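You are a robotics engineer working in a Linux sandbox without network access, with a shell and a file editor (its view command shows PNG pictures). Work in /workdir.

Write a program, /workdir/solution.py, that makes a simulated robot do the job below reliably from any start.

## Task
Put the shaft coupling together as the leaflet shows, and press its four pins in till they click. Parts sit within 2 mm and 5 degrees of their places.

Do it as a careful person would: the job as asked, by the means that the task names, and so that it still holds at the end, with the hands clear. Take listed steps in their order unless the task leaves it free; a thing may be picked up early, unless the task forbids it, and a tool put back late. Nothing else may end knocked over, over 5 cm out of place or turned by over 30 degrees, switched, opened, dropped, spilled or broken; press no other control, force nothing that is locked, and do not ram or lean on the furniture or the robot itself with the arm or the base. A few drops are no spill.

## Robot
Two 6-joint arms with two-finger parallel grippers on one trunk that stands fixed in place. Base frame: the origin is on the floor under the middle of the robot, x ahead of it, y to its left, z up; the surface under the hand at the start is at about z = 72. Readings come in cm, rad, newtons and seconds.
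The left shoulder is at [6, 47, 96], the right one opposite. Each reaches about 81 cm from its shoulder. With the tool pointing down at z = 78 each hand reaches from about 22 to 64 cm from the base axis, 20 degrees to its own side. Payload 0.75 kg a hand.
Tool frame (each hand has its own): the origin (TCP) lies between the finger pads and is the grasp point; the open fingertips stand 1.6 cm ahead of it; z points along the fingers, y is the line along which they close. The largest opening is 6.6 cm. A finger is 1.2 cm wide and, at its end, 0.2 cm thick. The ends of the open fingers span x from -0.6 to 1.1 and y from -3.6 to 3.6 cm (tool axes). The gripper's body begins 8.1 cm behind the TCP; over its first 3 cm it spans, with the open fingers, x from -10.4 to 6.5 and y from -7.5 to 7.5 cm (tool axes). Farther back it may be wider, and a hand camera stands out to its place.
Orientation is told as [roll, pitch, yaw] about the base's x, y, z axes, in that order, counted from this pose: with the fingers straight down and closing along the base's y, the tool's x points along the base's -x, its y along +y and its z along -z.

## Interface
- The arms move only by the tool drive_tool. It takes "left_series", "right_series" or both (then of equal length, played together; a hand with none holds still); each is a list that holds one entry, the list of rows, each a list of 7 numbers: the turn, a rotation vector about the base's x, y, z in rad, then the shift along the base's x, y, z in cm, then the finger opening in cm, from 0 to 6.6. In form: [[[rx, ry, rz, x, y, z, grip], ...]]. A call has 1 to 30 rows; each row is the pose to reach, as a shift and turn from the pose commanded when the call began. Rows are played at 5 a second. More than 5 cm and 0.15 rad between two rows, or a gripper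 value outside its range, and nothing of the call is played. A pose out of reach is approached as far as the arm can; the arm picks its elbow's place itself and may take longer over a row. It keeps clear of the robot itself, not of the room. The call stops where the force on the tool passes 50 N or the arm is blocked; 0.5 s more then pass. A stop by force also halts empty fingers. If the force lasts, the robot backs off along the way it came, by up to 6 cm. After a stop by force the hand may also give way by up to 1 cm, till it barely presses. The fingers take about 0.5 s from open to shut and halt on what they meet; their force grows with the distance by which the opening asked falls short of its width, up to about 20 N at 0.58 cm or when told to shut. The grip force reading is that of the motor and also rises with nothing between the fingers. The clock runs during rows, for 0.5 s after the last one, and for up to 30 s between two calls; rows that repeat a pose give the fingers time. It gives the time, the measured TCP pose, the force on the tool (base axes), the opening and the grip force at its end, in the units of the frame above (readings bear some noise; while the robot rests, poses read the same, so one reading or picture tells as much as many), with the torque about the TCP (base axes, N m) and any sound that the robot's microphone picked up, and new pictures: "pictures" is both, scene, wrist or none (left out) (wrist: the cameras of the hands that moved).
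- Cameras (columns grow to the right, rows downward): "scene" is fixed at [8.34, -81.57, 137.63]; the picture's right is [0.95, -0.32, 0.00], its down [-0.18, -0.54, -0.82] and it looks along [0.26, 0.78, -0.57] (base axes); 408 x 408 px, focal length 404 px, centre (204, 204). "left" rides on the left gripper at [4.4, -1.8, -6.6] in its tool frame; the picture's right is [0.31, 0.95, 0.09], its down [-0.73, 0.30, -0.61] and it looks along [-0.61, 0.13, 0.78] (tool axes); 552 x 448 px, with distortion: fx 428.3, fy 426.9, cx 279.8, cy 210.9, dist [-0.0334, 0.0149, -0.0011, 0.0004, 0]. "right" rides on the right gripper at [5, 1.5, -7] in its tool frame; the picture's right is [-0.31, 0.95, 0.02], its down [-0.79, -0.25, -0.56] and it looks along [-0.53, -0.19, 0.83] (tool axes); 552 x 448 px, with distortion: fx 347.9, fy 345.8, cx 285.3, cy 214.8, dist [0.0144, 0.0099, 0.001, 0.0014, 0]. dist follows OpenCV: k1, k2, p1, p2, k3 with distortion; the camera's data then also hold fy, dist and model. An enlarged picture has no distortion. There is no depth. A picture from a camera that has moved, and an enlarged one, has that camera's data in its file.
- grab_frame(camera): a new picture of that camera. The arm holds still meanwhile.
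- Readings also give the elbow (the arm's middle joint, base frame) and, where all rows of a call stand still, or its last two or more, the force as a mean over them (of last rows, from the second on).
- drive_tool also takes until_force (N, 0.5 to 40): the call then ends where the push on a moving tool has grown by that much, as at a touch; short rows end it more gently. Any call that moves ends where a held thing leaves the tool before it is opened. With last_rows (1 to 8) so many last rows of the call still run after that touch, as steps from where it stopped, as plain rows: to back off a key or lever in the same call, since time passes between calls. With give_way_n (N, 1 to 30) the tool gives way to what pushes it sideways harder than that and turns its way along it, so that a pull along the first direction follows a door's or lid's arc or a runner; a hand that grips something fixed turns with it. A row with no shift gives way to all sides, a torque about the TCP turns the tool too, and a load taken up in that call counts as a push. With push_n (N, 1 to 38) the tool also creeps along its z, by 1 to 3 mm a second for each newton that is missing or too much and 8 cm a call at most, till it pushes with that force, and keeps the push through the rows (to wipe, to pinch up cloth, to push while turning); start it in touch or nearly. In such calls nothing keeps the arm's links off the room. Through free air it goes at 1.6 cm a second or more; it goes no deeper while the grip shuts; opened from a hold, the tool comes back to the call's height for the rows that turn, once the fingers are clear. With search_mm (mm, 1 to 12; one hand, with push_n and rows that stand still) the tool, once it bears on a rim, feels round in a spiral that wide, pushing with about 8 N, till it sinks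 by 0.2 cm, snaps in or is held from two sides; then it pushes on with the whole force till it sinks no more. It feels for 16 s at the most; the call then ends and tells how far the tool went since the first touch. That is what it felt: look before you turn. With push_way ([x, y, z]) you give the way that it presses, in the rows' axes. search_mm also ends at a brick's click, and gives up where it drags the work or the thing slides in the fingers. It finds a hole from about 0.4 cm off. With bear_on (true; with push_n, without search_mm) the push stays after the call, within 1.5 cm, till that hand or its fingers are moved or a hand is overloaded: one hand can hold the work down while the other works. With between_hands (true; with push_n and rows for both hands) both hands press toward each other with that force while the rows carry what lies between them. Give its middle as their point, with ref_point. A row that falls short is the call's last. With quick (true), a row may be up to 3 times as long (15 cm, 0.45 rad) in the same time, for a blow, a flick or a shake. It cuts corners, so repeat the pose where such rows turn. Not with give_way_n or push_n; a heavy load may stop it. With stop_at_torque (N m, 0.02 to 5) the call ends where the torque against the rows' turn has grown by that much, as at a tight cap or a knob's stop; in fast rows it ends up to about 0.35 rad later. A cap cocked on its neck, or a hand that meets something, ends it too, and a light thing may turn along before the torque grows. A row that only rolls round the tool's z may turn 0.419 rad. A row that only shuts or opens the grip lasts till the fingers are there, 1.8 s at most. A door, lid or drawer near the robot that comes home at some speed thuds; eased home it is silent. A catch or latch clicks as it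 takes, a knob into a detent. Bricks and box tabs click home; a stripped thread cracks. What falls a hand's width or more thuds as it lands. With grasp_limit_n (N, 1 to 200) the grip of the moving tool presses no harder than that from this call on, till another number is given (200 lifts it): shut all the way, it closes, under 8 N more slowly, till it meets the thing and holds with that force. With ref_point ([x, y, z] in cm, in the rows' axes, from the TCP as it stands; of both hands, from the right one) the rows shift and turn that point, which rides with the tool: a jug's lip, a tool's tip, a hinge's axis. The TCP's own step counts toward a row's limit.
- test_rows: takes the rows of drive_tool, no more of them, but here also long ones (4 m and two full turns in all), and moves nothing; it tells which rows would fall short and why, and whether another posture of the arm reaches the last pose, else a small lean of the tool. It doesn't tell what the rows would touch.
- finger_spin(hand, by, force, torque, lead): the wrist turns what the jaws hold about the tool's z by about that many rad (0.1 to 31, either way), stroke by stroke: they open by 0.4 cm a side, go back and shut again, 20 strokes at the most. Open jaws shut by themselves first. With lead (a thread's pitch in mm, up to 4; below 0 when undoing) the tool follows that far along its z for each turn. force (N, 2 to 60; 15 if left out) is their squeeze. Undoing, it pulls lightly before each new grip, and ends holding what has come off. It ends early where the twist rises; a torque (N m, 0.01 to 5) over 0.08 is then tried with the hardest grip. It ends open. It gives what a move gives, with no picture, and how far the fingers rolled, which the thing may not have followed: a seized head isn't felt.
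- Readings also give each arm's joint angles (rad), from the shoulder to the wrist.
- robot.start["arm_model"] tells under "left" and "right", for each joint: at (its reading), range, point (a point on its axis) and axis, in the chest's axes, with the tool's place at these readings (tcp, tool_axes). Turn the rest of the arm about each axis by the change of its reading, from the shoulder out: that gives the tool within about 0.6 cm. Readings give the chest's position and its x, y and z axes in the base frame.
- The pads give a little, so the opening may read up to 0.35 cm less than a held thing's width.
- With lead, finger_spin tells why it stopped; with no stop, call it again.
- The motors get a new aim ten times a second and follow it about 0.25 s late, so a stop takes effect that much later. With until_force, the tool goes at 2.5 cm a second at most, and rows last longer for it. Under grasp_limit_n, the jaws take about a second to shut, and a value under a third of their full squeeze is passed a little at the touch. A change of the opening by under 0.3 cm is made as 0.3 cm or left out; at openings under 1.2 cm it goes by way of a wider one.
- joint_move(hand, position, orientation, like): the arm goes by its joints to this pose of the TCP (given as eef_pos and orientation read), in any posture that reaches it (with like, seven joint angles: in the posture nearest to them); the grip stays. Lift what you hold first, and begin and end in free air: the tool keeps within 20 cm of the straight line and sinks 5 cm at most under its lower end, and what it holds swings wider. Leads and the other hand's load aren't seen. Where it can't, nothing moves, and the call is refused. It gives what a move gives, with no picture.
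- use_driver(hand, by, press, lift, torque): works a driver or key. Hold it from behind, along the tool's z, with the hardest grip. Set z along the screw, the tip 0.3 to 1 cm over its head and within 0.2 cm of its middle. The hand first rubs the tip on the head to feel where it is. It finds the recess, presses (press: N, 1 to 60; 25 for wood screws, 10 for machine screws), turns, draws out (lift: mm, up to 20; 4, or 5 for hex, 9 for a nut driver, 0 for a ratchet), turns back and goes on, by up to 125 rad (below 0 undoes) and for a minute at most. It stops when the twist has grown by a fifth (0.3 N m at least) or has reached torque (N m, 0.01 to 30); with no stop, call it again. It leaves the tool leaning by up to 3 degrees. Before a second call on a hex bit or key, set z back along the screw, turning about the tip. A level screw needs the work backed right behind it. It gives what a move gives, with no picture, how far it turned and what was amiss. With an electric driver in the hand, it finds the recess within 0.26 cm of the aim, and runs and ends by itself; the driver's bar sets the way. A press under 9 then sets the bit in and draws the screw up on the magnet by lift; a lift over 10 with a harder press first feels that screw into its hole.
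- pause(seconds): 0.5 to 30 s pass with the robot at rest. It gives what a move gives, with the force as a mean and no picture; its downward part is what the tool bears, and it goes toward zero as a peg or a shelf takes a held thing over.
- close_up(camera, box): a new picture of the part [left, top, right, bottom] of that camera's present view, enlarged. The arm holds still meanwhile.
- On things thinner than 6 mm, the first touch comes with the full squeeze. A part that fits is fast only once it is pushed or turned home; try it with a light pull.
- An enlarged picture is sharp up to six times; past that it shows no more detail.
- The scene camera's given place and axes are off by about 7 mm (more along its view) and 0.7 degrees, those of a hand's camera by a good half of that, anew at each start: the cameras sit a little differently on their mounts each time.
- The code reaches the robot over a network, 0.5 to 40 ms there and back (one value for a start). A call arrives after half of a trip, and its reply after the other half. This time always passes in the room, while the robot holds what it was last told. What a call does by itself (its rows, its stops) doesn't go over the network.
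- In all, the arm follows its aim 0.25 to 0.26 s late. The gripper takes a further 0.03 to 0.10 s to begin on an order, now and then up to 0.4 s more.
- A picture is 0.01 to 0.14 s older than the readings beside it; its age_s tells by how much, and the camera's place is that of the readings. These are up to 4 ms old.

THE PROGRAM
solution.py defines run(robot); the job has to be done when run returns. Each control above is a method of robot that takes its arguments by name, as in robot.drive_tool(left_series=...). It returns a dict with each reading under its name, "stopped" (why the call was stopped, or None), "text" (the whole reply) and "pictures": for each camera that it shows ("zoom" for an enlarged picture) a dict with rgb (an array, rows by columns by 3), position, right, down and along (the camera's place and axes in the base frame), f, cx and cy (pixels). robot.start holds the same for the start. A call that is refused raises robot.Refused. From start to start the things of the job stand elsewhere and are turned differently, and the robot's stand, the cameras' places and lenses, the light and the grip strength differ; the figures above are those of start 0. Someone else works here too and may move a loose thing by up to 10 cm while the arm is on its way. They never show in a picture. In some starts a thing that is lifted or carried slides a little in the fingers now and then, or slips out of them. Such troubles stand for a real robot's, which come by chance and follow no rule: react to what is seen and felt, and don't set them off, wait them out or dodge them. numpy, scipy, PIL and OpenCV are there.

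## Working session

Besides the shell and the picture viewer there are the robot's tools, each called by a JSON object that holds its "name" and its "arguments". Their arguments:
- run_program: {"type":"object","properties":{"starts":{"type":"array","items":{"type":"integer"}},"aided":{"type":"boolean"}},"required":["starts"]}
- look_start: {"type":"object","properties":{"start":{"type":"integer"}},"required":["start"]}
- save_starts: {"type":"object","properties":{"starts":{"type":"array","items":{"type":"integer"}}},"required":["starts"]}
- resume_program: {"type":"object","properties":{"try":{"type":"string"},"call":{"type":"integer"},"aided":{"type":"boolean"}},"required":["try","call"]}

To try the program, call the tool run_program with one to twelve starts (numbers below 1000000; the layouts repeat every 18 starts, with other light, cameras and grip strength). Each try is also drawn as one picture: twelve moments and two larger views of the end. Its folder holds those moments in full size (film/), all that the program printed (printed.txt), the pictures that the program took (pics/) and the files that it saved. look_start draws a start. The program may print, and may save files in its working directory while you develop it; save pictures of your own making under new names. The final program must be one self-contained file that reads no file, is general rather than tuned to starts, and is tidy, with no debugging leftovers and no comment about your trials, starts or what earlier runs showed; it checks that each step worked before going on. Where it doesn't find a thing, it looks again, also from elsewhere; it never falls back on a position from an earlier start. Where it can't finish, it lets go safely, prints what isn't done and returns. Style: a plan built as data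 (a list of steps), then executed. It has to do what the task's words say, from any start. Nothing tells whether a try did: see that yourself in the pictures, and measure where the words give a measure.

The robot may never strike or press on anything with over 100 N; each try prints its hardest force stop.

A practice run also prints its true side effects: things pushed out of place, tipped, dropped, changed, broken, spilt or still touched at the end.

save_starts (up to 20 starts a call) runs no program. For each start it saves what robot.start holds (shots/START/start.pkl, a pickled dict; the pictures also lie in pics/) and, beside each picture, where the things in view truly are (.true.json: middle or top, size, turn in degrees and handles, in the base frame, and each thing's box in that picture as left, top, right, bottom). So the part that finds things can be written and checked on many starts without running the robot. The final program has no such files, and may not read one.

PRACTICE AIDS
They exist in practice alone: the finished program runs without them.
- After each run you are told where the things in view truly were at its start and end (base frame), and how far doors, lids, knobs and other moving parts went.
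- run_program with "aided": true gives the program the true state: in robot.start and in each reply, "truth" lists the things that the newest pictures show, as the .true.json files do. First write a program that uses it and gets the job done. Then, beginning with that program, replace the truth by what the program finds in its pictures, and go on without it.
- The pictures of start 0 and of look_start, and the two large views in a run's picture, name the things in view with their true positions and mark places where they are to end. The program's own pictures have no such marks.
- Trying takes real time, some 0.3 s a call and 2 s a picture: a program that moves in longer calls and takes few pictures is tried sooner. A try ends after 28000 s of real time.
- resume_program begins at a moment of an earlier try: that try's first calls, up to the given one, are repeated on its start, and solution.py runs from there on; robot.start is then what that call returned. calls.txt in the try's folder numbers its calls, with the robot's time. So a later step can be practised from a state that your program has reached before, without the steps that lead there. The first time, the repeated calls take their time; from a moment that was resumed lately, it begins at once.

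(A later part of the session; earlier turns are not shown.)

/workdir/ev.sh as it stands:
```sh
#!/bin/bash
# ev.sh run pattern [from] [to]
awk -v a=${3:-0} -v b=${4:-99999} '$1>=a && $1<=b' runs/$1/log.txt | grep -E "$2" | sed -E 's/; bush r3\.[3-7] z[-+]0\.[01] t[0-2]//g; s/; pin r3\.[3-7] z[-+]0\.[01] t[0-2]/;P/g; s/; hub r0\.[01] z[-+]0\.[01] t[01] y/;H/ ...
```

```bash
cd /workdir; ./ev.sh 049_start129 "=====|fallen pin 0.[6-9]|SETB|given|solid|took|inserted|stance|load|work in|pressed" | sed -E 's/ T [0-9].*//; s/ off .*//' | cut -c1-70 | head -50 | tr '\n' '|'
```

```text
2 ===== adopt|28 ===== set pin 3 into the hub|67 fallen pin 0.72 [38.14 -27.37 73.91]|69 solid True|70 ===== set pin 3 into the hub|115 fallen pin 0.69 [38.19 -27.4 74.02]|117 solid True|123 stance [-60.15 -92.62 -28.65 117.86]|134 work in 0.30 [-0.03 -0.15 -0.21]|137 took pin 0.98 [2.12 0. 1.13] [-1. 0. 0.02]|142 load pin 0.64 [2.23 0. 0.83] [-1. 0. 0.09] 0.94|143 given [0.88 0.76 1.54 2.08 1.1 -2.45] [32.01 9.94 91.49] [-0. 0.01|156 took pin 0.00 [0.02 -0. 4.64] [0.08 0. -1.]|160 SETBACK the pin is not in the fingers|160 ===== set pin 3 into the hub|218 fallen pin 0.70 [38.27 -27.31 73.95]|220 solid True|226 stance [-60.24 -92.71 -28.65 118.03]|236 work in 0.30 [0.01 -0.24 -0.2]|239 took pin 0.99 [2.21 0. 1.18] [-1. -0. 0.02]|244 load pin 0.66 [2.22 0.02 0.79] [-0.99 -0. 0.11] 0.90|245 given [0.88 0.78 1.54 2.1 1.12 -2.48] [31.98 10.1 91.55] [-0.01 0.|258 took pin 0.00 [0.08 -0. 4.59] [0.08 -0. -1.]|262 SETBACK the pin is not in the fingers|262 ===== set pin 3 into the hub|320 fallen pin 0.69 [38.17 -27.25 74.]|322 solid True|328 stance [-60.29 -92.91 -28.65 120.68]|338 work in 0.30 [-0.08 -0.14 -0.15]|341 took pin 0.91 [2.07 0. 1.1] [-1. 0. 0.07]|346 load pin 0.65 [2.22 0.03 0.7] [-0.99 -0.01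 0.14] 0.90|347 given [0.88 0.79 1.53 2.13 1.15 -2.5] [32.07 10.1 91.54] [-0.01 0.|360 took pin 1.47 [-0.04 -0. 4.59] [0.08 0. -1.]|375 load pin 0.72 [0.02 -0.89 4.28] [0.08 0.12 -0.99] 1.47|385 work in 0.10 [0. 0.13 -0.62]|389 inserted -1.91|392 ===== set pin 4 into the hub|454 fallen pin 0.75 [52.18 -50.79 69.71]|455 fallen pin 0.73 [52.36 -57. 68.6]|461 fallen pin 0.75 [22.23 -26.95 72.7]|463 solid True|472 stance [-0.34 -51.8 -0. 84.96]|482 work in 0.30 [0.04 -0.04 0.03]|485 took pin 0.88 [1.82 0. 1.46] [-0.99 -0. -0.12]|489 load pin 0.64 [1.84 0.02 1.08] [-1. -0. -0.06] 0.88|490 given [0.89 0.71 1.54 1.94 0.96 -2.35] [31.92 10.22 91.75] [-0.01 |504 took pin 0.00 [-0.02 -0. 4.67] [0.09 0. -1.]|508 SETBACK the pin is not in the fingers|508 ===== set pin 4 into the hub|565 fallen pin 0.83 [52.67 -50.47 70.23]|
```

```bash
cd /workdir && ls && wc -l src/*.py && cat src/g_job.py
```

```text
__pycache__
base.py
build.sh
cl.py
debug.py
ed.py
ev.sh
exp.py
exp_common.py
fit0.py
ins.py
lay.py
lg.sh
lint.py
mont.py
o.txt
o1.txt
o2.txt
obs.pkl
ov.py
pics
plot.py
prof.py
runs
shots
show.py
solution.py
src
src_bak_029
start0
t1.py
t10.py
t11.py
t12.py
t13.py
t14.py
t15.py
t16.py
t17.py
t18.py
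t19.py
t2.py
t3.py
t4.py
t5.py
t6.py
t7.py
t8.py
t9.py
v
x1.py
x2.py
x3.py
x4.py
x5.py
x6.py
  130 src/a_geometry.py
  138 src/b_shapes.py
  230 src/c_vision.py
   63 src/d_chain.py
  234 src/e_arm.py
  153 src/f_hand.py
  586 src/g_job.py
 1534 total


# ---------------------------------------------------------------- the job

@dataclass(frozen=True)
class Fit:
    """How a small part goes into the four holes of a large one."""
    part: Shape
    base: Shape
    entry: float  # how deep it goes in lightly
    grip_depth: float  # how deep the fingers push it before they let go
    pushes: tuple  # the forces (N) with which they do so, each with the radius of its stirring
    swivel: float  # how far the hand may face away from the radius through the hole
    press_opening: float
    overshoot: float  # how far past its seat it is pressed unless it clicks
    give: float  # fingertips that get farther past the seat than this have missed it


BUSHES = Fit(BUSH, HALF, entry=0.35, grip_depth=0.75, pushes=((3, 0.15), (10, 0.1), (17, 0.1)),
             swivel=0.9, press_opening=1.3, overshoot=0.28, give=0.8)
PINS = Fit(PIN, HUB, entry=0.7, grip_depth=1.7, pushes=((3, 0.3), (8, 0.1)),
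           swivel=0.42, press_opening=0.7, overshoot=0.4, give=0.38)
ENTRY = 0.7  # how deep a part has to be in or on another to be guided by it
HUB_SEAT = HALF_FACE + BUSH.proud
OVER_SHAFT = UP * (HALF.height + GRASPS[HUB].height + 0.3)  # the fingertips before they lower the hub
TRAY_FLOOR = 0.4
EASY_REACH = 56.0  # from a shoulder, with the fingers straight down
ELBOW_ROOM = 29.5  # the least x of the coupling at which the hands get all round it
ATTEMPTS = 10
LOOKOUTS = [vec(x, y, 0) for x in (38, 50, 26) for y in (4, 20, 36, -4, -20, -36)]


class Job:
    """The work on the coupling. A step's method returns True once it has seen that the step is done."""

    def __init__(self, robot):
        self.robot, state = robot, dict(robot.start)
        self.hands = [Hand(robot, side, state) for side in ("left", "right")]
        self.parked = set()
        self.table, self.table_doubt = 72.0, 2.4
        self.places = {}
        self.trays = []
        self.top = HALF
        self.proof = np.zeros(4)  # by hole; from 1 on its part is taken to be home

    # ---- moving about

    @property
    def clear(self):
        """The height at which things pass over the coupling."""
        return self.table + HUB_SEAT + HUB.height + 1.5

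    def make_way(self, hand):
        """Take the other hand out of a hand's way, unless it holds something out to it."""
        if not self.other(hand).load:
            self.park(self.other(hand))
        self.parked.discard(hand)

    def travel(self, hand, goal):
        self.make_way(hand)
        hand.travel(goal, self.clear + (hand.load.grasp.height if hand.load else 0))

    def park(self, hand):
        if hand not in self.parked:
            hand.travel(hand_at(vec(30, 0.85 * hand.chain.shoulder[1], self.table + 26)), self.clear)
            self.parked.add(hand)

    def hover(self, hand, point, height, yaw, pitch):
        """Bring the fingertips to a height over a point, and as far back as the camera needs to see it."""
        self.make_way(hand)
        for rise in height + np.arange(0, 10, 1.5):
            back = 0.55 * max(rise - 3, 0) + np.tan(pitch) * rise
            goal = hand_at(point + UP * rise - back * heading(yaw), yaw, pitch)
            if hand.has_room(goal):
                break
        self.travel(hand, goal)

    def nearest_hand(self, point):
        return min(self.hands, key=lambda hand: norm(point - hand.chain.shoulder))

    def other(self, hand):
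        return self.hands[hand is self.hands[0]]

    def facings(self, hand, point, swivel):
        """Yaws for a hand at a point, the easiest first, within `swivel` of the line through the coupling's axis."""
        radius = bearing(point - self.places[self.top].p)
        yaws = hand.outward(point) + vec(*sorted(np.linspace(-2.4, 2.4, 25), key=abs))
        return yaws[np.abs(wrap(yaws - radius, np.pi)) < swivel]

    # ---- finding things

    def in_reach(self, point):
        return norm((point - self.nearest_hand(point).chain.shoulder)[:2]) < 72 and point[0] < 64

    def foot_height(self, shape):
        return self.table + (0 if shape is HALF else HUB_SEAT if shape is self.top else TRAY_FLOOR)

    def coupling_hull(self):
        return [np.vstack(self.top.hulls(self.places[self.top], 1.0))] if self.top in self.places else []

    def find(self, hand, view, shape, fallen=True):
        """Look for a part in a hand's present view, standing or else fallen over; notes its place if it is there."""
        foot = self.foot_height(shape)
        hidden = hand.placed(view).cover(*hand.hulls(0.3), *(self.coupling_hull() if shape.redness else []))
        for guess in list(filter(self.in_reach, candidates(view, hidden, shape, foot)))[:4]:
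            level = hand.level
            pose = hand.spot(shape, Pose(guess), 1.2, 2.5, least=0.68 if shape.redness else 0.5)
            if pose and self.in_reach(pose.p) and abs(pose.p[2] - foot) < self.table_doubt:
                if shape.insert or hand.is_solid(shape, pose):
                    self.places[shape] = pose
                    return True
            hand.level = level
        if shape.redness and fallen:
            for middle in list(filter(self.in_reach, warm_spots(view, hidden, foot + 1.0, shape.redness)))[:3]:
                pose = hand.spot_fallen(shape, middle)
                if pose and hand.is_solid(shape, pose):
                    self.places[shape] = pose
                    return True
        return False

    def look_down(self, spot):
        """Look at a spot on the table from high up; gives the hand that does so and its view."""
        hand, target = self.nearest_hand(spot), vec(*spot[:2], self.table)
        eye = vec(np.clip(target[0] - 8, 22, 27), target[1], self.table + 36)
        pose = hand_at(eye, 0, np.arctan2(target[0] - eye[0], 36) + 0.05 + np.arcsin(hand.lens.pose.axis[0]))
        self.travel(hand, pose.moved(eye - pose(hand.lens.pose.p)))
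        hand.grip(WIDE_OPEN)
        view = hand.view()
        hand.check_lens(view)
        return hand, view

    def search(self, shape):
        """Find a part, beginning where one was last seen, and there with those that stand."""
        spots = LOOKOUTS
        if shape in self.places:
            last = self.places[shape].p
            spots = [last] + sorted(LOOKOUTS, key=lambda spot: norm((spot - last)[:2]))
        looks = [(spot, False) for spot in spots[:4]] + [(spot, True) for spot in spots]
        if not any(self.find(*self.look_down(spot), shape, fallen) for spot, fallen in looks):
            raise Setback(f"no {shape.name} is to be found")

    def close_in(self, hand, shape):
        """Hover over a part with open fingers and see where it is; looks for it anew if it has been moved."""
        for _ in range(4):
            guess = self.places[shape]
            yaw, top = hand.outward(guess.p), guess(UP * shape.face)
            pitch = max(norm((top - hand.chain.shoulder)[:2]) - EASY_REACH - 5, 0) / hand.chain.hand_length
            self.hover(hand, top, 9.5, yaw, min(pitch, 0.7))
            hand.grip(WIDE_OPEN)
            pose = hand.spot(shape, guess, 2.2, 1.5, least=0.55 if shape.redness else 0.42)
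            if pose:
                self.places[shape] = pose
                return pose
            if shape is self.top:
                self.proof[:] = 0
            if not self.find(hand, hand.view(), shape):
                self.search(shape)
        raise Setback(f"the {shape.name} cannot be made out from close by")

    def keep_near(self, hand):
        """Hover over the coupling and see where it is; slides it back first if it has got out of reach."""
        self.close_in(hand, self.top)
        if self.top is HALF and self.work_spot(3.5) is not None:
            self.bring_near()
            self.close_in(hand, HALF)

    def empty_holes(self, hand, fit):
        self.keep_near(hand)
        filled = filled_holes(*hand.last_look(), fit.base, self.places[fit.base])
        log("filled", filled, true_state(hand.state))  # DEBUG
        return [hole for hole in range(4) if hole not in filled]

    # ---- handling things

    def take(self, hand, shape, yaw, pitch):
        """Close the fingers on a part that has just been seen from close by."""
        def at(rise):
            return hand_at(pose(UP * grasp.height) + UP * (rise - grasp.sink), yaw, pitch)

        pose = self.places[shape]
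        grasp = (SIDE_GRASPS if lies(pose) else GRASPS)[shape]
        if norm(twist(hand.tool, at(0))[3:]) > 0.15:
            self.travel(hand, at(hand.above(at(0))))
        hand.slide(at(grasp.cover + 2.5), pace=2.0)
        hand.go(at(grasp.cover + 0.8))
        pose = hand.see(shape, pose, 1.0)
        hand.grip(grasp.opening)
        hand.go(at(grasp.cover + 0.4))
        if grasp.sink:
            hand.settle(at(grasp.cover), within=0.1)
            hand.work_in(at(grasp.cover), at(0), radii=(0.3, 0.6))
            hand.relax()
        else:
            hand.settle(at(0), within=0.1)
        hand.load = Load(shape, grasp, centred(hand.tool.inverse @ pose), pose, hand.level, (yaw, pitch))
        for squeeze in grasp.squeezes:
            hand.grip(0, squeeze)
        log("took", shape.name, hand.width, hand.load.seat.p, hand.load.seat.axis)  # DEBUG
        hand.check_width()

    def pick_up(self, hand, shape, pitch):
        """Take a small part so that it is upright when the hand has about this pitch; gives the exact pitch."""
        was_lying = lies(self.places[shape])
        pose = self.close_in(hand, shape)
        if lies(pose) != was_lying:
            raise Setback(f"the {shape.name} is not as it was")
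        outward = hand.outward(pose.p)
        if shape is BUSH and lies(pose) and pose.axis @ heading(outward) < 0:
            pose = self.places[shape] = pose @ Pose(UP * BUSH.height, FINGERS_DOWN)
        tip = pose(UP * GRASPS[shape].height)
        if slant(pose) > 0.2:
            yaws = [outward + np.clip(wrap(bearing(pose.axis) - outward), -2.9, 2.9)]
            pitches = sorted(np.arange(-0.5, 0.5, 0.05), key=lambda own: abs(own + slant(pose) - pitch))
        else:
            swivel = np.interp(norm((tip - self.places[self.top].p)[:2]), (7, 9, 10), (0.2, 0.7, 1.6))
            yaws, pitches = self.facings(hand, tip, swivel)[:11 if pitch < 0.2 else 19], pitches_from(pitch)
        yaw, pitch = hand.stance(tip, yaws, pitches)
        log("stance", np.degrees([yaw, yaw - outward, pitch, slant(pose)]))  # DEBUG
        self.take(hand, shape, yaw, pitch)
        return pitch + slant(pose) if slant(pose) > 0.2 else pitch

    def hand_over(self, taker, shape, pitch):
        """Have the other hand pick up a part that lies on its side and hold it out upright, and take it from there."""
        giver = self.other(taker)
        self.pick_up(giver, shape, QUARTER)
        side = np.sign(taker.chain.shoulder[1])
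        spot = vec(32, 10 * side, self.table + 19.5)
        across = 0.2 * side
        yaw = across + side * QUARTER
        ready = hand_at(spot + 7 * UP - 16 * heading(yaw), yaw)
        self.travel(giver, ready)
        try:
            giver.check_load()
            giver.slide(giver.carrying(Pose(spot), yaw, QUARTER), pace=2.0)
            log('given', giver.joints, giver.held.p, giver.held.axis)  # DEBUG
            self.hover(taker, giver.held(UP * shape.height), 6.5, across, pitch)
            taker.grip(WIDE_OPEN)
            self.places[shape] = taker.see(shape, giver.held, 2.2)
            taker.grip(4.5)
            self.take(taker, shape, across, pitch)
            taker.load.origin = Pose(vec(*self.places[self.top].p[:2] + (9, 0), self.table))
            self.places[shape], giver.load = giver.load.origin, None
            giver.grip(3.5)
        finally:
            if giver.load:
                self.places[shape], taker.load = giver.load.origin, None
                taker.grip(4.5)
                taker.slide(taker.tool.moved(UP * 4), pace=1.0)
            giver.slide(giver.tool.moved(-8 * giver.tool.axis), pace=1.0)
            giver.slide(ready, pace=2.0)

    def release(self, hand):
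        """Let go and draw the fingers off."""
        hand.relax()
        load, hand.load = hand.load, None
        hand.grip(load.grasp.width + 1.0)
        if load.shape is HUB:
            hand.trim = np.zeros(6)
        hand.slide(hand.tool.moved(UP * (load.grasp.cover + 1.0)), pace=0.5)

    def put_back(self, hand):
        """Stand a held part where it was taken from."""
        load = hand.load
        if hand.width < 0.6:
            hand.load = None
            return
        hand.level = load.level
        goal = hand.carrying(load.origin, *load.stance)
        if load.shape is not self.top and norm(goal.p - hand.tool.p) > 0.5:
            self.travel(hand, goal.moved(UP * 2.5))
            hand.go(goal.moved(UP * 0.4))
            hand.go(goal.moved(UP * 0.4))
            hand.slide(goal.moved(-UP * 0.1))
            self.places[load.shape] = load.origin
        self.release(hand)

    def mouth(self, fit, hole, height=0.0):
        """The point at a height over a hole."""
        return self.places[fit.base](hole_offset(hole) + UP * (fit.base.face + height))

    def stance(self, hand, fit, hole, pitches, spare=1.5):
        """The yaw and pitch with which a hand can work at a hole."""
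        point = self.mouth(fit, hole, fit.part.height)
        return hand.stance(point, self.facings(hand, point, fit.swivel), pitches, spare)

    def approach(self, hand, fit, hole, yaw, pitch, overhang=0.0):
        """Go to where the whole base is in view on the way to a hole, and see it afresh."""
        height = fit.base.height - fit.base.face + overhang + 1.5
        self.hover(hand, (self.mouth(fit, hole) + self.places[fit.base](UP * fit.base.face)) / 2, height, yaw, pitch)
        self.places[fit.base] = hand.see(fit.base, self.places[fit.base], 1.5)

    def insert(self, hand, fit, hole, yaw, pitch):
        """Set the held part into a hole, as deep as the grip can push it."""
        def over(height):
            return hand.carrying(Pose(self.mouth(fit, hole, height)), yaw, pitch)

        self.approach(hand, fit, hole, yaw, pitch, GRASPS[fit.part].height)
        hand.go(over(4.0))
        for attempt in range(3):
            hand.slide(over(1.0), pace=1.0)
            if attempt:
                hand.grip(0, GRASPS[fit.part].squeezes[-1])
            hand.go(over(0.9))
            hand.check_load()
            self.places[fit.base] = hand.see(fit.base, self.places[fit.base], 0.5)
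            hand.grip(0)
            hand.settle(over(0.2), hand.load.seat.p)
            if hand.work_in(over(0.2), over(-fit.entry)):
                break
        else:
            raise Setback(f"the {fit.part.name} does not enter its hole")
        for force, radius in fit.pushes:
            hand.slide(over(-fit.grip_depth), -force * UP)
            hand.stir(over(-fit.grip_depth), radius, -force * UP)
            log("pushed", hand.above(over(0)), true_state(hand.state))  # DEBUG
            if hand.above(over(-fit.grip_depth)) < 0:
                break
        log("inserted", hand.above(over(0)), true_state(hand.state))  # DEBUG
        self.release(hand)
        log("released", true_state(hand.state))  # DEBUG

    def press(self, hand, fit, hole):
        """Press the part in a hole with the fingertips, and note whether it is heard, felt and seen to be home."""
        def at(z):
            return hand_at(self.mouth(fit, hole, z + 0.55 * np.sin(pitch)), yaw, pitch)

        yaw, pitch = self.stance(hand, fit, hole, pitches_from(0), spare=0.8)
        top = fit.part.height - ENTRY
        hand.grip(4.5)
        self.approach(hand, fit, hole, yaw, pitch)
        hand.go(at(max(top + 1.2, 3.5)))
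        hand.go(at(top + 1.1))
        self.places[fit.base] = hand.see(fit.base, self.places[fit.base], 0.5)
        hand.grip(fit.press_opening)
        hand.settle(at(top + 0.6))
        hand.slide(at(fit.part.height - fit.grip_depth - 0.15), start=at(top + 0.6))
        clicks = hand.clicks
        *drift, short = hand.press(at(fit.part.proud - fit.overshoot)) - UP * fit.overshoot
        self.proof[hole] += hand.clicks > clicks
        hand.slide(hand.tool.moved(UP * 3), pace=1.0)
        if hand.clicks == clicks and norm(drift) < 0.5 and -fit.give < short < -0.1:
            base = hand.see(fit.base, self.places[fit.base], 1.0)
            tops = find_holes(*hand.last_look(), fit.base, base)[1]
            self.proof[hole] += 1 if tops.get(hole, 0) < fit.part.proud + 0.3 else 0.4
            log("tops", tops)  # DEBUG
        log("pressed", hole, np.degrees(pitch), vec(*drift, short), hand.clicks - clicks, true_state(hand.state))  # DEBUG

    def thread_hub(self, hand, yaw, pitch):
        """Fetch the hub and start it on the shaft, turned so that its holes are about over the bushes."""
        def over(height):
            return half @ Pose(UP * height, turn(UP * quarters * QUARTER)) @ hand.load.seat.inverse

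        hub, half = self.places[HUB], self.places[HALF]
        tip = hub(UP * GRASPS[HUB].height)
        square = hand.outward(tip) + wrap(yaw + misalignment(hub, half) - hand.outward(tip), QUARTER)
        pick_yaw, pitch = hand.stance(tip, (square, wrap(square, QUARTER)), pitches_from(pitch))
        hand.settle(hand_at(half(OVER_SHAFT), yaw, pitch), within=0.2)
        half = self.places[HALF] = hand.see(HALF, half)
        level = hand.level
        if norm(self.close_in(hand, HUB).p - hub.p) > 2:
            raise Setback("the hub has been moved")
        self.take(hand, HUB, pick_yaw, pitch)
        hand.check_load()
        hand.level = level
        quarters = np.round((bearing(hand.load.origin.R[:, 0]) + yaw - pick_yaw - bearing(half.R[:, 0])) / QUARTER)
        self.travel(hand, over(HALF.height + 3))
        hand.go(over(HALF.height + 1.5))
        hand.go(over(HALF.height + 1))
        hand.check_load()
        hand.settle(over(HALF.height + 0.3), hand.load.seat.p)
        self.places[HUB] = half @ Pose(UP * HUB_SEAT)
        if not hand.work_in(over(HALF.height + 0.3), over(HALF.height - ENTRY)):
            raise Setback("the hub does not go onto the shaft")

    def seat_hub(self, hand):
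        """Turn the held hub on the shaft till its holes are over the bushes, set it down on them and let go."""
        def over(height, spin=0.0):
            return Pose(half(UP * height), turn(UP * (bearing(hand.held.R[:, 0]) + spin))) @ hand.load.seat.inverse

        half = self.places[HALF]
        hand.slide(over(HUB_SEAT + 0.7), pace=0.15)
        for _ in range(3):
            hand.check_load()
            log("hub turn", np.degrees(misalignment(hand.held, half)), true_state(hand.state))  # DEBUG
            if abs(misalignment(hand.held, half)) < 0.015:
                break
            hand.slide(over(HUB_SEAT + 0.7, -misalignment(hand.held, half)))
        self.places[HUB], self.top, self.proof = Pose(half(UP * HUB_SEAT), hand.held.R), HUB, np.zeros(4)
        hand.slide(hand.tool.moved(-UP * hand.above(over(HUB_SEAT - 0.3))), -UP)
        log("hub short", hand.above(over(HUB_SEAT)), true_state(hand.state))  # DEBUG
        if hand.above(over(HUB_SEAT)) > 0.5:
            self.top = HALF
            raise Setback("the hub does not come to rest on the bushes")
        self.release(hand)

    def work_spot(self, gain):
        """A place that both hands reach and to which the coupling can slide straight without meeting a tray."""
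        def depth_in(corners, points):
            hull = cv2.convexHull(corners[:, :2].astype(np.float32))
            return np.array([cv2.pointPolygonTest(hull, (float(x), float(y)), True) for x, y, _ in points])

        def stretch(point):
            farthest = max(norm((point - hand.chain.shoulder)[:2]) for hand in self.hands)
            return max(farthest - EASY_REACH, 0) + 2 * max(ELBOW_ROOM - point[0], 0)

        def cost(spot):
            crowding = max(0, 7 + max(depth_in(tray, [spot])[0] for tray in self.trays))
            return stretch(spot) + 0.15 * norm(spot - here) + 0.8 * crowding

        here = self.places[self.top].p
        if stretch(here) <= gain or not self.trays:
            return None
        known_table = np.vstack([*self.trays, here + HALF.radius * CIRCLE])
        for spot in sorted((here + vec(x, y, 0) for x in range(-24, 12) for y in range(-20, 21)), key=cost):
            path = np.linspace(here, spot, 12)
            gaps = [-depth_in(tray, path) for tray in self.trays]
            if depth_in(known_table, [spot])[0] > 1.5 and all(gap.min() >= min(gap[0], 5.0) for gap in gaps):
                return spot if stretch(spot) < stretch(here) - gain else None
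        return None

    def drag(self, hand, shift):
        """Slide what the fingers hold over the table, pulling only as hard as it takes."""
        start, way, pull = hand.tool, unit(shift), 2.0
        for _ in range(30):
            done = (hand.tool.p - start.p) @ way
            if done > norm(shift) - 0.7:
                break
            stride = min(2.5, norm(shift) - done)
            hand.slide(start.moved((done + stride) * way), pull * way, 0.5, start=start.moved(done * way))
            lag = done + stride - (hand.tool.p - start.p) @ way
            log("drag", pull, lag, twist(start, hand.tool), true_state(hand.state))  # DEBUG
            pull = np.clip(pull + 0.6 * lag, 0, 16)

    # ---- steps

    def survey(self):
        for spot in LOOKOUTS[:6]:
            hand, view = self.look_down(spot)
            for shape in (HALF, HUB):
                if shape not in self.places:
                    self.find(hand, view, shape)
            for shape in (BUSH, PIN):
                if self.find(hand, view, shape, fallen=False):
                    hidden = hand.placed(view).cover(*hand.hulls(0.3), *self.coupling_hull())
                    self.trays.append(tray_outline(view, hidden, self.places[shape].p))
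        for shape in (HALF, HUB, BUSH, PIN):
            if shape not in self.places:
                self.search(shape)
        self.table = np.median([pose.p[2] - self.foot_height(shape) + self.table for shape, pose in self.places.items()])
        self.table_doubt = 1.3
        for hand in self.hands:
            hand.level_doubt = 0.065
        log("table", self.table, trays=(self.trays, self.places))  # DEBUG
        return True

    def bring_near(self, gain=1.5):
        """Slide the coupling half to where both hands reach it, if that brings it `gain` cm nearer."""
        if self.top is not HALF or self.work_spot(gain) is None:
            return True
        hand = self.nearest_hand(self.places[HALF].p)
        here = self.close_in(hand, HALF).p
        spot = self.work_spot(0.0)
        log("work spot", here, spot)  # DEBUG
        if spot is None:
            return True
        yaw, pitch = hand.outward(here), 0.0
        for end in (spot, here):
            yaw, pitch = hand.stance(end + UP * GRASPS[HALF].height, (yaw, 0.0), pitches_from(pitch))
        self.take(hand, HALF, yaw, pitch)
        self.drag(hand, spot - here)
        self.places[HALF] = Pose(hand.held.p)
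        self.release(hand)
        return norm(self.places[HALF].p - spot) < 2

    def fetcher(self, shape):
        """The hand that will hold a small part upright: the nearer one, or the other if the part has fallen over."""
        hand = self.nearest_hand(self.places[shape].p)
        return self.other(hand) if lies(self.places[shape]) else hand

    def set_in(self, fit, count):
        """Fetch a part and set it into a hole, unless `count` holes are filled already."""
        hand = self.fetcher(fit.part)
        empty = self.empty_holes(hand, fit)
        if 4 - len(empty) >= count:
            return True
        hole = max(empty, key=lambda hole: norm(self.mouth(fit, hole) - hand.chain.shoulder))
        self.proof[hole] = 0
        (yaw, pitch), level = self.stance(hand, fit, hole, pitches_from(0)), hand.level
        self.search(fit.part)
        if self.fetcher(fit.part) is not hand:
            return False
        if lies(self.places[fit.part]):
            self.hand_over(hand, fit.part, pitch)
        else:
            yaw, pitch = self.stance(hand, fit, hole, [self.pick_up(hand, fit.part, pitch)], spare=0.6)
        hand.level = level
        self.insert(hand, fit, hole, yaw, pitch)
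        return 5 - len(empty) >= count

    def press_home(self, fit):
        hand = self.nearest_hand(self.places[fit.base].p)
        if self.empty_holes(hand, fit):
            self.set_in(fit, 4)
            return False
        for hole in np.flatnonzero(self.proof < 1):
            self.press(hand, fit, hole)
        return self.proof.min() >= 1

    def mount_hub(self):
        if self.top is HUB:
            return True
        if self.proof.min() < 1 and not self.press_home(BUSHES):
            return False
        hand = self.nearest_hand(self.places[HUB].p)
        on_shaft = norm((self.close_in(hand, HUB).p - self.places[HALF].p)[:2]) < 3
        if not on_shaft:
            self.keep_near(hand)
        over_shaft = self.places[HALF](OVER_SHAFT)
        yaw, pitch = hand.stance(over_shaft, [hand.outward(over_shaft)], pitches_from(0))
        for attempt in range(3):
            if attempt or on_shaft:
                self.take(hand, HUB, yaw, pitch)
            else:
                self.thread_hub(hand, yaw, pitch)
            self.seat_hub(hand)
            hub = self.places[HUB] = hand.see(HUB, self.places[HUB], 1.0)
            log("hub on half", self.places[HALF].inverse(hub.p), np.degrees(misalignment(hub, self.places[HALF])), true_state(hand.state))  # DEBUG
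            if abs(misalignment(hub, self.places[HALF])) < 0.04:
                break
        return True

    def clear_hands(self):
        for hand in self.hands:
            self.park(hand)
        return True

    def recover(self):
        """After a setback: stop pushing and stand what is held back in its place."""
        for hand in self.hands:
            if norm(hand.force):
                hand.relax()
            if hand.load:
                self.put_back(hand)

    def carry_out(self, step):
        """Try a step till it is seen to be done; tells whether it is."""
        for _ in range(ATTEMPTS):
            log("=====", step.aim)  # DEBUG
            try:
                self.recover()
                if step.action(self, *step.arguments):
                    return True
            except (Setback, self.robot.Refused) as trouble:
                print(f"{step.aim}: {trouble}")
                log("SETBACK", trouble, true_state(self.hands[0].state))  # DEBUG
        return False


@dataclass(frozen=True)
class Step:
    aim: str
    action: object
    arguments: tuple = ()


PLAN = [
    Step("find the parts", Job.survey),
    Step("bring the coupling half within reach of both hands", Job.bring_near),
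    *(Step(f"set bush {count} into the coupling half", Job.set_in, (BUSHES, count)) for count in (1, 2, 3, 4)),
    Step("press the bushes home", Job.press_home, (BUSHES,)),
    Step("put the hub on the shaft, its holes over the bushes", Job.mount_hub),
    *(Step(f"set pin {count} into the hub", Job.set_in, (PINS, count)) for count in (1, 2, 3, 4)),
    Step("press the pins in till they click", Job.press_home, (PINS,)),
    Step("take the hands away", Job.clear_hands),
]


def run(robot):
    job = Job(robot)
    for index, step in enumerate(PLAN):
        if not job.carry_out(step):
            job.carry_out(PLAN[-1])
            print("Not done:", "; ".join(step.aim for step in PLAN[index:-1] or [step]))
            return
    print("The coupling is put together.")
    print("clicks", sum(h.clicks for h in job.hands), "time", job.hands[0].state["time"])  # DEBUG
```

```bash
cd /workdir && cat src/e_arm.py src/f_hand.py
```

```text
NO_FORCE = np.zeros(3)
WIDE_OPEN = 6.6


class Setback(Exception):
    """Something did not go as meant; the step has to look afresh and try again."""


def hand_at(tip, yaw=0.0, pitch=0.0):
    """The tool pose with its fingertips at a point; it faces along `yaw`, and `pitch` points the fingers that way."""
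    R = turn(UP * yaw) @ turn(vec(0, -pitch, 0)) @ FINGERS_DOWN
    return Pose(tip - R @ TIP, R)


def pitches_from(least):
    """Pitches to try: forward from one on, which reaches farther, then backward, which clears the robot's body."""
    return np.r_[least:0.8:0.04, least - 0.08:-0.5:-0.08]


class Arm:
    """One arm: follows poses and forces in spite of its soft, sticky joints."""
    STIFFNESS = vec(4300, 26500, 22700, 1040, 3700, 1040)  # N cm per rad
    FRICTION = vec(0.0053, 0.0031, 0.0078, 0.0015, 0.0012, 0.0049)  # rad of lag without load
    GEAR_LOSS = vec(0, 0.5, 0, 0, 0, 0)  # share of a joint's load that adds to its friction
    LEAST_STEP = 0.0015  # rad from which on a joint's whole friction is made up for

    def __init__(self, robot, side, state):
        self.robot, self.side, self.state = robot, side, state
        self.chain = Chain(state["arm_model"][side], vec(*state["chest position"]))
        self.command = self.joints
        self.opening = min(self.width, WIDE_OPEN)
        self.level = np.eye(3)
        self.trim = np.zeros(6)
        self.force = NO_FORCE
        self.clicks = 0

    def sensed(self, name):
        return self.state[f"{self.side}_{name}"]

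    @property
    def width(self):
        return self.sensed("gripper_width")

    @property
    def reading(self):
        return Pose(vec(*self.sensed("eef_pos")),
                    Rotation.from_euler("xyz", self.sensed("orientation")).as_matrix() @ FINGERS_DOWN)

    @property
    def joints(self):
        return self.chain.solve(self.reading, vec(*self.sensed("joint angles"))[self.chain.used])

    @property
    def tool(self):
        """The tool's pose, freed of the tilt error that the camera has found in the readings."""
        reading = self.reading
        return Pose(reading.p, self.level @ reading.R)

    def as_read(self, goal):
        return Pose(goal.p, self.level.T @ goal.R)

    def spare_reach(self, goal):
        return self.chain.spare_reach(self.as_read(goal))

    def wrist_bend(self, goal):
        """How far the fingers point more steeply down than the forearm; in line with it they cannot be steered."""
        span = self.chain.span(self.as_read(goal))
        outward = unit(span * (1, 1, 0))
        return self.chain.forearm_slope(span) + QUARTER - np.arctan2(goal.axis @ outward, -goal.axis[2])

    def series(self, poses):
        """The rows that lead from the present command through poses, as the robot's controls take them."""
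        moves = [twist(self.chain.forward(self.command)[0], pose) for pose in poses]
        return {f"{self.side}_series": [[np.r_[move[3:], move[:3], self.opening].tolist() for move in moves]]}

    def has_room(self, goal):
        """Whether the hand stays well clear of the robot's body as it comes down to a pose."""
        way = [self.as_read(goal).moved(shift) for shift in (vec(0, 0, 8), vec(-1.3, 0, -0.3))]
        reply = self.robot.test_rows(**self.series(map(self.chain.within_reach, way)))
        if "every row" not in reply["text"]: log("room", goal.p, reply["text"])  # DEBUG
        return "body" not in reply["text"]

    def stance(self, tip, yaws, pitches, spare=1.5):
        """The first of the pitches, and with it the first of the yaws, at which the fingertips get to a point."""
        for pitch in pitches:
            for yaw in yaws:
                goal = hand_at(tip, yaw, pitch)
                if self.spare_reach(goal) > spare and self.wrist_bend(goal) > 0.18 and self.has_room(goal):
                    return yaw, pitch
        raise Setback(f"the {self.side} hand cannot reach {tip.round()}")

    def outward(self, point):
        """The bearing of a point from the shoulder."""
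        return bearing(point - self.chain.shoulder)

    def joints_for(self, goal, near):
        return self.chain.solve(self.chain.within_reach(self.as_read(goal)), near)

    def aim(self, q, step, force=NO_FORCE):
        """The command that brings the joints to q, coming by `step`, while the fingertips exert a force."""
        tool, jacobian = self.chain.forward(q)
        sag = vec(0, 0.003 + 4.9e-4 * jacobian[2, 1], 3.2e-4 * jacobian[2, 2], 0, 0, 0)
        load = sag + jacobian.T @ np.r_[force, np.cross(tool.R @ TIP, force)] / self.STIFFNESS
        friction = self.FRICTION + self.GEAR_LOSS * np.abs(load)
        return q + self.trim + load + friction * np.clip(step / self.LEAST_STEP, -1, 1)

    def note(self, reply, command):
        self.state.update(reply)
        self.command = command
        self.clicks += any(sound in str(reply.get("heard")) for sound in ("snap", "click"))
        if reply.get("heard"): log("heard", reply["heard"])  # DEBUG
        if reply["stopped"]:
            self.command, self.force = self.joints, NO_FORCE
            raise Setback(reply["stopped"])

    def go(self, goal):
        """Move a short way through free air: by the joints, or by rows where that is refused, as near the other hand."""
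        start = self.joints
        q = self.joints_for(goal, start)
        command = np.clip(self.aim(q, q - start), *self.chain.limits.T)
        pose = self.chain.forward(command)[0]
        like = np.zeros(len(self.chain.used))
        like[self.chain.used] = command
        try:
            self.note(self.robot.joint_move(
                hand=self.side, position=pose.p.tolist(), like=like.tolist(),
                orientation=Rotation.from_matrix(pose.R @ FINGERS_DOWN).as_euler("xyz").tolist()), command)
        except self.robot.Refused:
            log("by rows")  # DEBUG
            self.play([command] * 2)
        self.force = NO_FORCE
        self.trim = 0.97 * self.trim + 0.25 * np.clip(q - self.joints, -0.02, 0.02)

    def settle(self, goal, point=TIP, within=0.06):
        """Go to a pose again and again until a point that rides with the tool is where it should be."""
        for attempt in range(10):
            self.go(goal)
            miss = self.tool(point) - goal(point)
            if attempt > 2: log("settle", attempt, miss, "spare", round(self.spare_reach(goal), 1), 1000 * (self.joints - self.joints_for(goal, self.joints)))  # DEBUG
            if norm(miss * (1, 1, 0.4)) < within + 0.015 * attempt:
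                return
        raise Setback("the hand does not get to its place")

    def play(self, commands, **options):
        """Command a list of joint angles, in rows no longer than the robot takes."""
        rows = [(self.chain.forward(self.command)[0], self.command)]
        for q in commands:
            last = rows[-1][0]
            move = twist(last, self.chain.forward(q)[0])
            count = 1 + int(max(norm(move[:3]) / 4.5, norm(move[3:]) / 0.135))
            rows += [(pose, q) for pose in steps(last, move, count)]
        for first in range(1, len(rows), 30):
            poses, near = zip(*rows[first:first + 30])
            self.note(self.robot.drive_tool(**self.series(poses), **options), self.chain.solve(poses[-1], near[-1]))

    def follow(self, poses, force):
        """Pass through poses, a row for each, while the force at the fingertips goes over to a new one."""
        q, step, commands = self.joints, np.zeros(6), []
        for count, pose in enumerate(poses, 1):
            before, q = q, self.joints_for(pose, q)
            step = np.clip(step + q - before, -self.LEAST_STEP, self.LEAST_STEP)
            commands.append(self.aim(q, step, self.force + (force - self.force) * count / len(poses)))
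        self.force = force
        self.play(commands + commands[-1:])

    def slide(self, goal, force=NO_FORCE, pace=0.2, start=None):
        """Move in a straight line, `pace` cm a row, and end with a force at the fingertips."""
        start = start or self.tool
        move = twist(start, goal)
        count = int(np.ceil(max(norm(move[:3]) / pace, norm(move[3:]) / min(0.15 * pace, 0.11),
                                norm(force - self.force) / 1.5, 2)))
        self.follow(steps(start, move, count), force)

    def stir(self, goal, radius, force):
        """Go round a pose in a level spiral, out to a radius and back in."""
        shares = np.linspace(0, 1, 19)[1:]
        reaches = radius * np.minimum(1.5 * np.sin(np.pi * shares), 1)
        self.follow([goal.moved(shift) for shift in reaches[:, None] * heading(5 * np.pi * shares)], force)

    def above(self, goal):
        """How far the fingertips are over where they would be at a pose."""
        return self.tool(TIP)[2] - goal(TIP)[2]

    def work_in(self, start, goal, radii=(0.1, 0.2, 0.3)):
        """Come down lightly and stir where something catches; tells whether the goal was reached."""
        self.slide(goal, -2 * UP, 0.12, start)
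        for radius in radii:
            log("work in", radius, self.tool(TIP) - goal(TIP), true_state(self.state))  # DEBUG
            if self.above(goal) < 0.15:
                return True
            self.stir(goal, radius, -3 * UP)
        log("work in", "end", self.tool(TIP) - goal(TIP), true_state(self.state))  # DEBUG
        return self.above(goal) < 0.25

    def press(self, goal):
        """Push down ever harder till something clicks, the goal is reached or the fingertips slide aside."""
        force, clicks = 3.0, self.clicks
        while self.clicks == clicks and force < (31 if self.above(goal) < 0.3 else 41):
            before = self.above(goal)
            self.slide(goal.moved(UP * (before - 0.25)), -force * UP)
            log("press", force, self.tool(TIP) - goal(TIP), "F", self.sensed("force"), true_state(self.state))  # DEBUG
            if self.above(goal) < 0 or norm((self.tool(TIP) - goal(TIP))[:2]) > 0.6:
                break
            if before - self.above(goal) < 0.15:
                force += 4.0 if force < 15 else 2.5
        miss = self.tool(TIP) - goal(TIP)
        self.relax()
        return miss

    def relax(self):
        """Stop pushing."""
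        self.slide(self.tool)

    def untwisted(self, pose):
        """A pose turned about the vertical till the wrist is well within its range."""
        roll = wrap(bearing(pose.R[:, 1]) - QUARTER - self.outward(pose.p))
        return pose.moved(0, UP * (np.clip(roll, -1.0, 1.0) - roll))

    def travel(self, goal, height):
        """Rise till the fingertips are at a height, cross over, and come down at the goal."""
        start, end = (pose.moved(UP * max(height - pose(TIP)[2], 0)) for pose in (self.tool, goal))
        detour = [self.untwisted(start), self.untwisted(end)] if norm(twist(start, end)[3:]) > 0.5 else []
        for over in (start, *detour, end):
            move = twist(self.tool, over)
            if norm(move[:3]) > 1 or norm(move[3:]) > 0.1:
                self.slide(over, pace=2.5)
        self.go(goal)

    def grip(self, opening, squeeze=200):
        if opening != self.opening or opening == 0:
            self.opening = opening
            self.play([self.command] * 3, grasp_limit_n=squeeze)


# ---------------------------------------------------------------- hands

@dataclass(frozen=True)
class Grasp:
    """How a part is taken from above."""
    height: float  # along the part, from its foot to the fingertips
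    sink: float  # how far below that point of its axis the fingertips go
    cover: float  # how far the part then reaches up between the fingers
    width: float
    opening: float
    squeezes: tuple  # N, one after the other


GRASPS = {BUSH: Grasp(1.15, 0.0, 0.65, 2.0, 3.3, (4,)), PIN: Grasp(3.1, 0.0, 0.9, 1.6, 3.2, (7, 200)),
          HUB: Grasp(2.3, 0.0, 1.7, 3.8, WIDE_OPEN, (200,)), HALF: Grasp(5.6, 0.0, 2.0, 1.8, 4.0, (200,))}
SIDE_GRASPS = {BUSH: Grasp(0.4, 0.4, 1.4, 2.0, 2.8, (5,)), PIN: Grasp(1.5, 0.35, 1.2, 1.0, 1.9, (7, 200))}


def centred(seat):
    """A part's pose in the tool frame once the closing fingers have lined it up between them."""
    flat = vec(1, 0, 1)
    return Pose(seat.p * flat, turn(swing(seat.axis, seat.axis * flat)) @ seat.R)


@dataclass
class Load:
    """A part in the fingers: how it sits in the tool frame, where it was, and the hand's level and stance there."""
    shape: Shape
    grasp: Grasp
    seat: Pose
    origin: Pose
    level: np.ndarray
    stance: tuple


class Hand(Arm):
    """An arm with its camera and what its fingers hold."""

    def __init__(self, robot, side, state):
        super().__init__(robot, side, state)
        self.lens = View(robot.grab_frame(camera=side)["pictures"][side], self.reading.inverse)
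        self.lens_score, self.level_doubt = 0.5, 0.22
        self.last_view = self.load = None

    def view(self, point=None, radius=None):
        """A new picture: whole, or enlarged round a point."""
        if point is None:
            picture = self.robot.grab_frame(camera=self.side)["pictures"][self.side]
        else:
            local = self.tool.inverse(point)
            half = np.clip(radius * self.lens.scale(local) / self.lens.size[1], 1 / 12, 0.49) * self.lens.size
            middle = np.clip(self.lens.project(local), half, self.lens.size - half)
            box = np.round([*(middle - half), *(middle + half)]).astype(int).tolist()
            picture = self.robot.close_up(camera=self.side, box=box)["pictures"]["zoom"]
        return self.placed(View(picture))

    def placed(self, view):
        view.pose = self.tool @ self.lens.pose
        return view

    @property
    def held(self):
        """The pose of the load."""
        return self.tool @ self.load.seat

    def hulls(self, margin=0.08):
        """The fingers and their load, which hide what lies behind them."""
        load = self.load.shape.hulls(self.held) if self.load else []
        return Fingers(self.width).hulls(self.tool, margin) + load

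    def check_lens(self, view):
        """Learn from the open fingertips in a picture how the camera sits."""
        if self.lens_score < 0.92:
            pose, score = match(view, Fingers(self.width), self.tool, view.cover(), 1.3, 1.3, tilt=0.006)
            log("lens", self.side, round(score, 2), (self.tool.inverse @ pose).p)  # DEBUG
            if score > self.lens_score:
                self.lens.pose, self.lens_score = pose.inverse @ view.pose, score
                self.placed(view)

    def spot(self, shape, guess, across, along, least=0.42):
        """The pose of a part near a guess, or None. What an upright one shows of the vertical levels the readings."""
        view = self.last_view = self.view(guess(shape.middle), 1.15 * shape.extent + across)
        hidden = view.cover(*self.hulls())
        if across > 0.5:
            pose, score = match(view, shape, guess, hidden, across, along)
        else:
            pose, score = refine(view, shape, guess, hidden, across / 2, 0.012)
        lean = swing(pose.axis, UP)
        log("spot", shape.name, round(score, 2), pose.p, "off", pose.p - guess.p, "lean", np.degrees(lean[:2]), pic=(view, shape, pose))  # DEBUG
        if score < least or norm(swing(pose.axis, guess.axis)) > 0.22:
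            return None
        seen = self.tool.inverse @ pose
        if shape.insert or norm(lean) < self.level_doubt:
            self.level = turn(lean) @ self.level
        return self.tool @ seen

    def spot_fallen(self, shape, middle):
        """The pose of a small part that has fallen over near a point, or None."""
        view = self.view(middle, shape.height / 2 + 1.8)
        pose, score = match_fallen(view, shape, middle, view.cover(*self.hulls()))
        log("fallen", shape.name, round(score, 2), pose.p, "off", pose(shape.middle) - middle, "axis", pose.axis, pic=(view, shape, pose))  # DEBUG
        return pose if score > 0.6 and abs(pose(shape.middle)[2] - middle[2]) < 1.7 else None

    def is_solid(self, shape, pose):
        """Whether a part is in the same place when seen from aside, as one that is printed on the leaflet is not."""
        here, level = self.tool, self.level
        sight = unit(here(self.lens.pose.p) - pose.p)
        aside = vec(0, np.copysign(0.3, 0.65 * self.chain.shoulder[1] - here.p[1]), 0)
        self.slide(Pose(pose.p, turn(swing(sight, sight + aside))) @ here.moved(-pose.p), pace=2.5)
        again = self.spot(shape, pose, 1.0, 1.5, least=0.58)
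        log("solid", again is not None)  # DEBUG
        self.level = level
        self.slide(here, pace=2.5)
        return again is not None

    def last_look(self):
        """The view in which a part has just been spotted, and what the hand hides of it."""
        view = self.placed(self.last_view)
        return view, view.cover(*self.hulls())

    def see(self, shape, guess, doubt=0.6):
        """The pose of a part that should be within `doubt` cm of a guess."""
        pose = self.spot(shape, guess, doubt, doubt) or self.spot(shape, guess, doubt + 1, doubt)
        if pose is None:
            raise Setback(f"the {shape.name} is not where it was")
        return pose

    def check_width(self):
        if abs(self.width - self.load.grasp.width) > 0.55:
            raise Setback(f"the {self.load.shape.name} is not in the fingers")

    def check_load(self):
        """See how the held part sits in the fingers now."""
        self.check_width()
        shape, guess = self.load.shape, self.held
        view = self.view(guess(shape.middle), 1.15 * shape.extent + 0.8)
        hidden = view.cover(*Fingers(self.width).hulls(self.tool))
        if shape is BUSH:
            guess = guess.moved(0, guess.axis * (bearing(self.tool.R[:, 1] @ guess.R) - QUARTER))
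        model = SquashedBush(self.width) if shape is BUSH else shape
        pose, score = match(view, model, guess, hidden, 0.5, 0.4)
        log("load", shape.name, round(score, 2), (self.tool.inverse @ pose).p, (self.tool.inverse @ pose).axis, self.width, pic=(view, shape, pose))  # DEBUG
        if score < 0.2:
            raise Setback(f"the {shape.name} sits badly in the fingers")
        self.load.seat = self.tool.inverse @ pose

    def carrying(self, place, yaw, pitch):
        """The tool pose, near a yaw and pitch, that brings the load's foot and axis to those of a pose."""
        R = hand_at(place.p, yaw, pitch).R
        R = turn(swing(R @ self.load.seat.axis, place.axis)) @ R
        return Pose(place.p - R @ self.load.seat.p, R)
```

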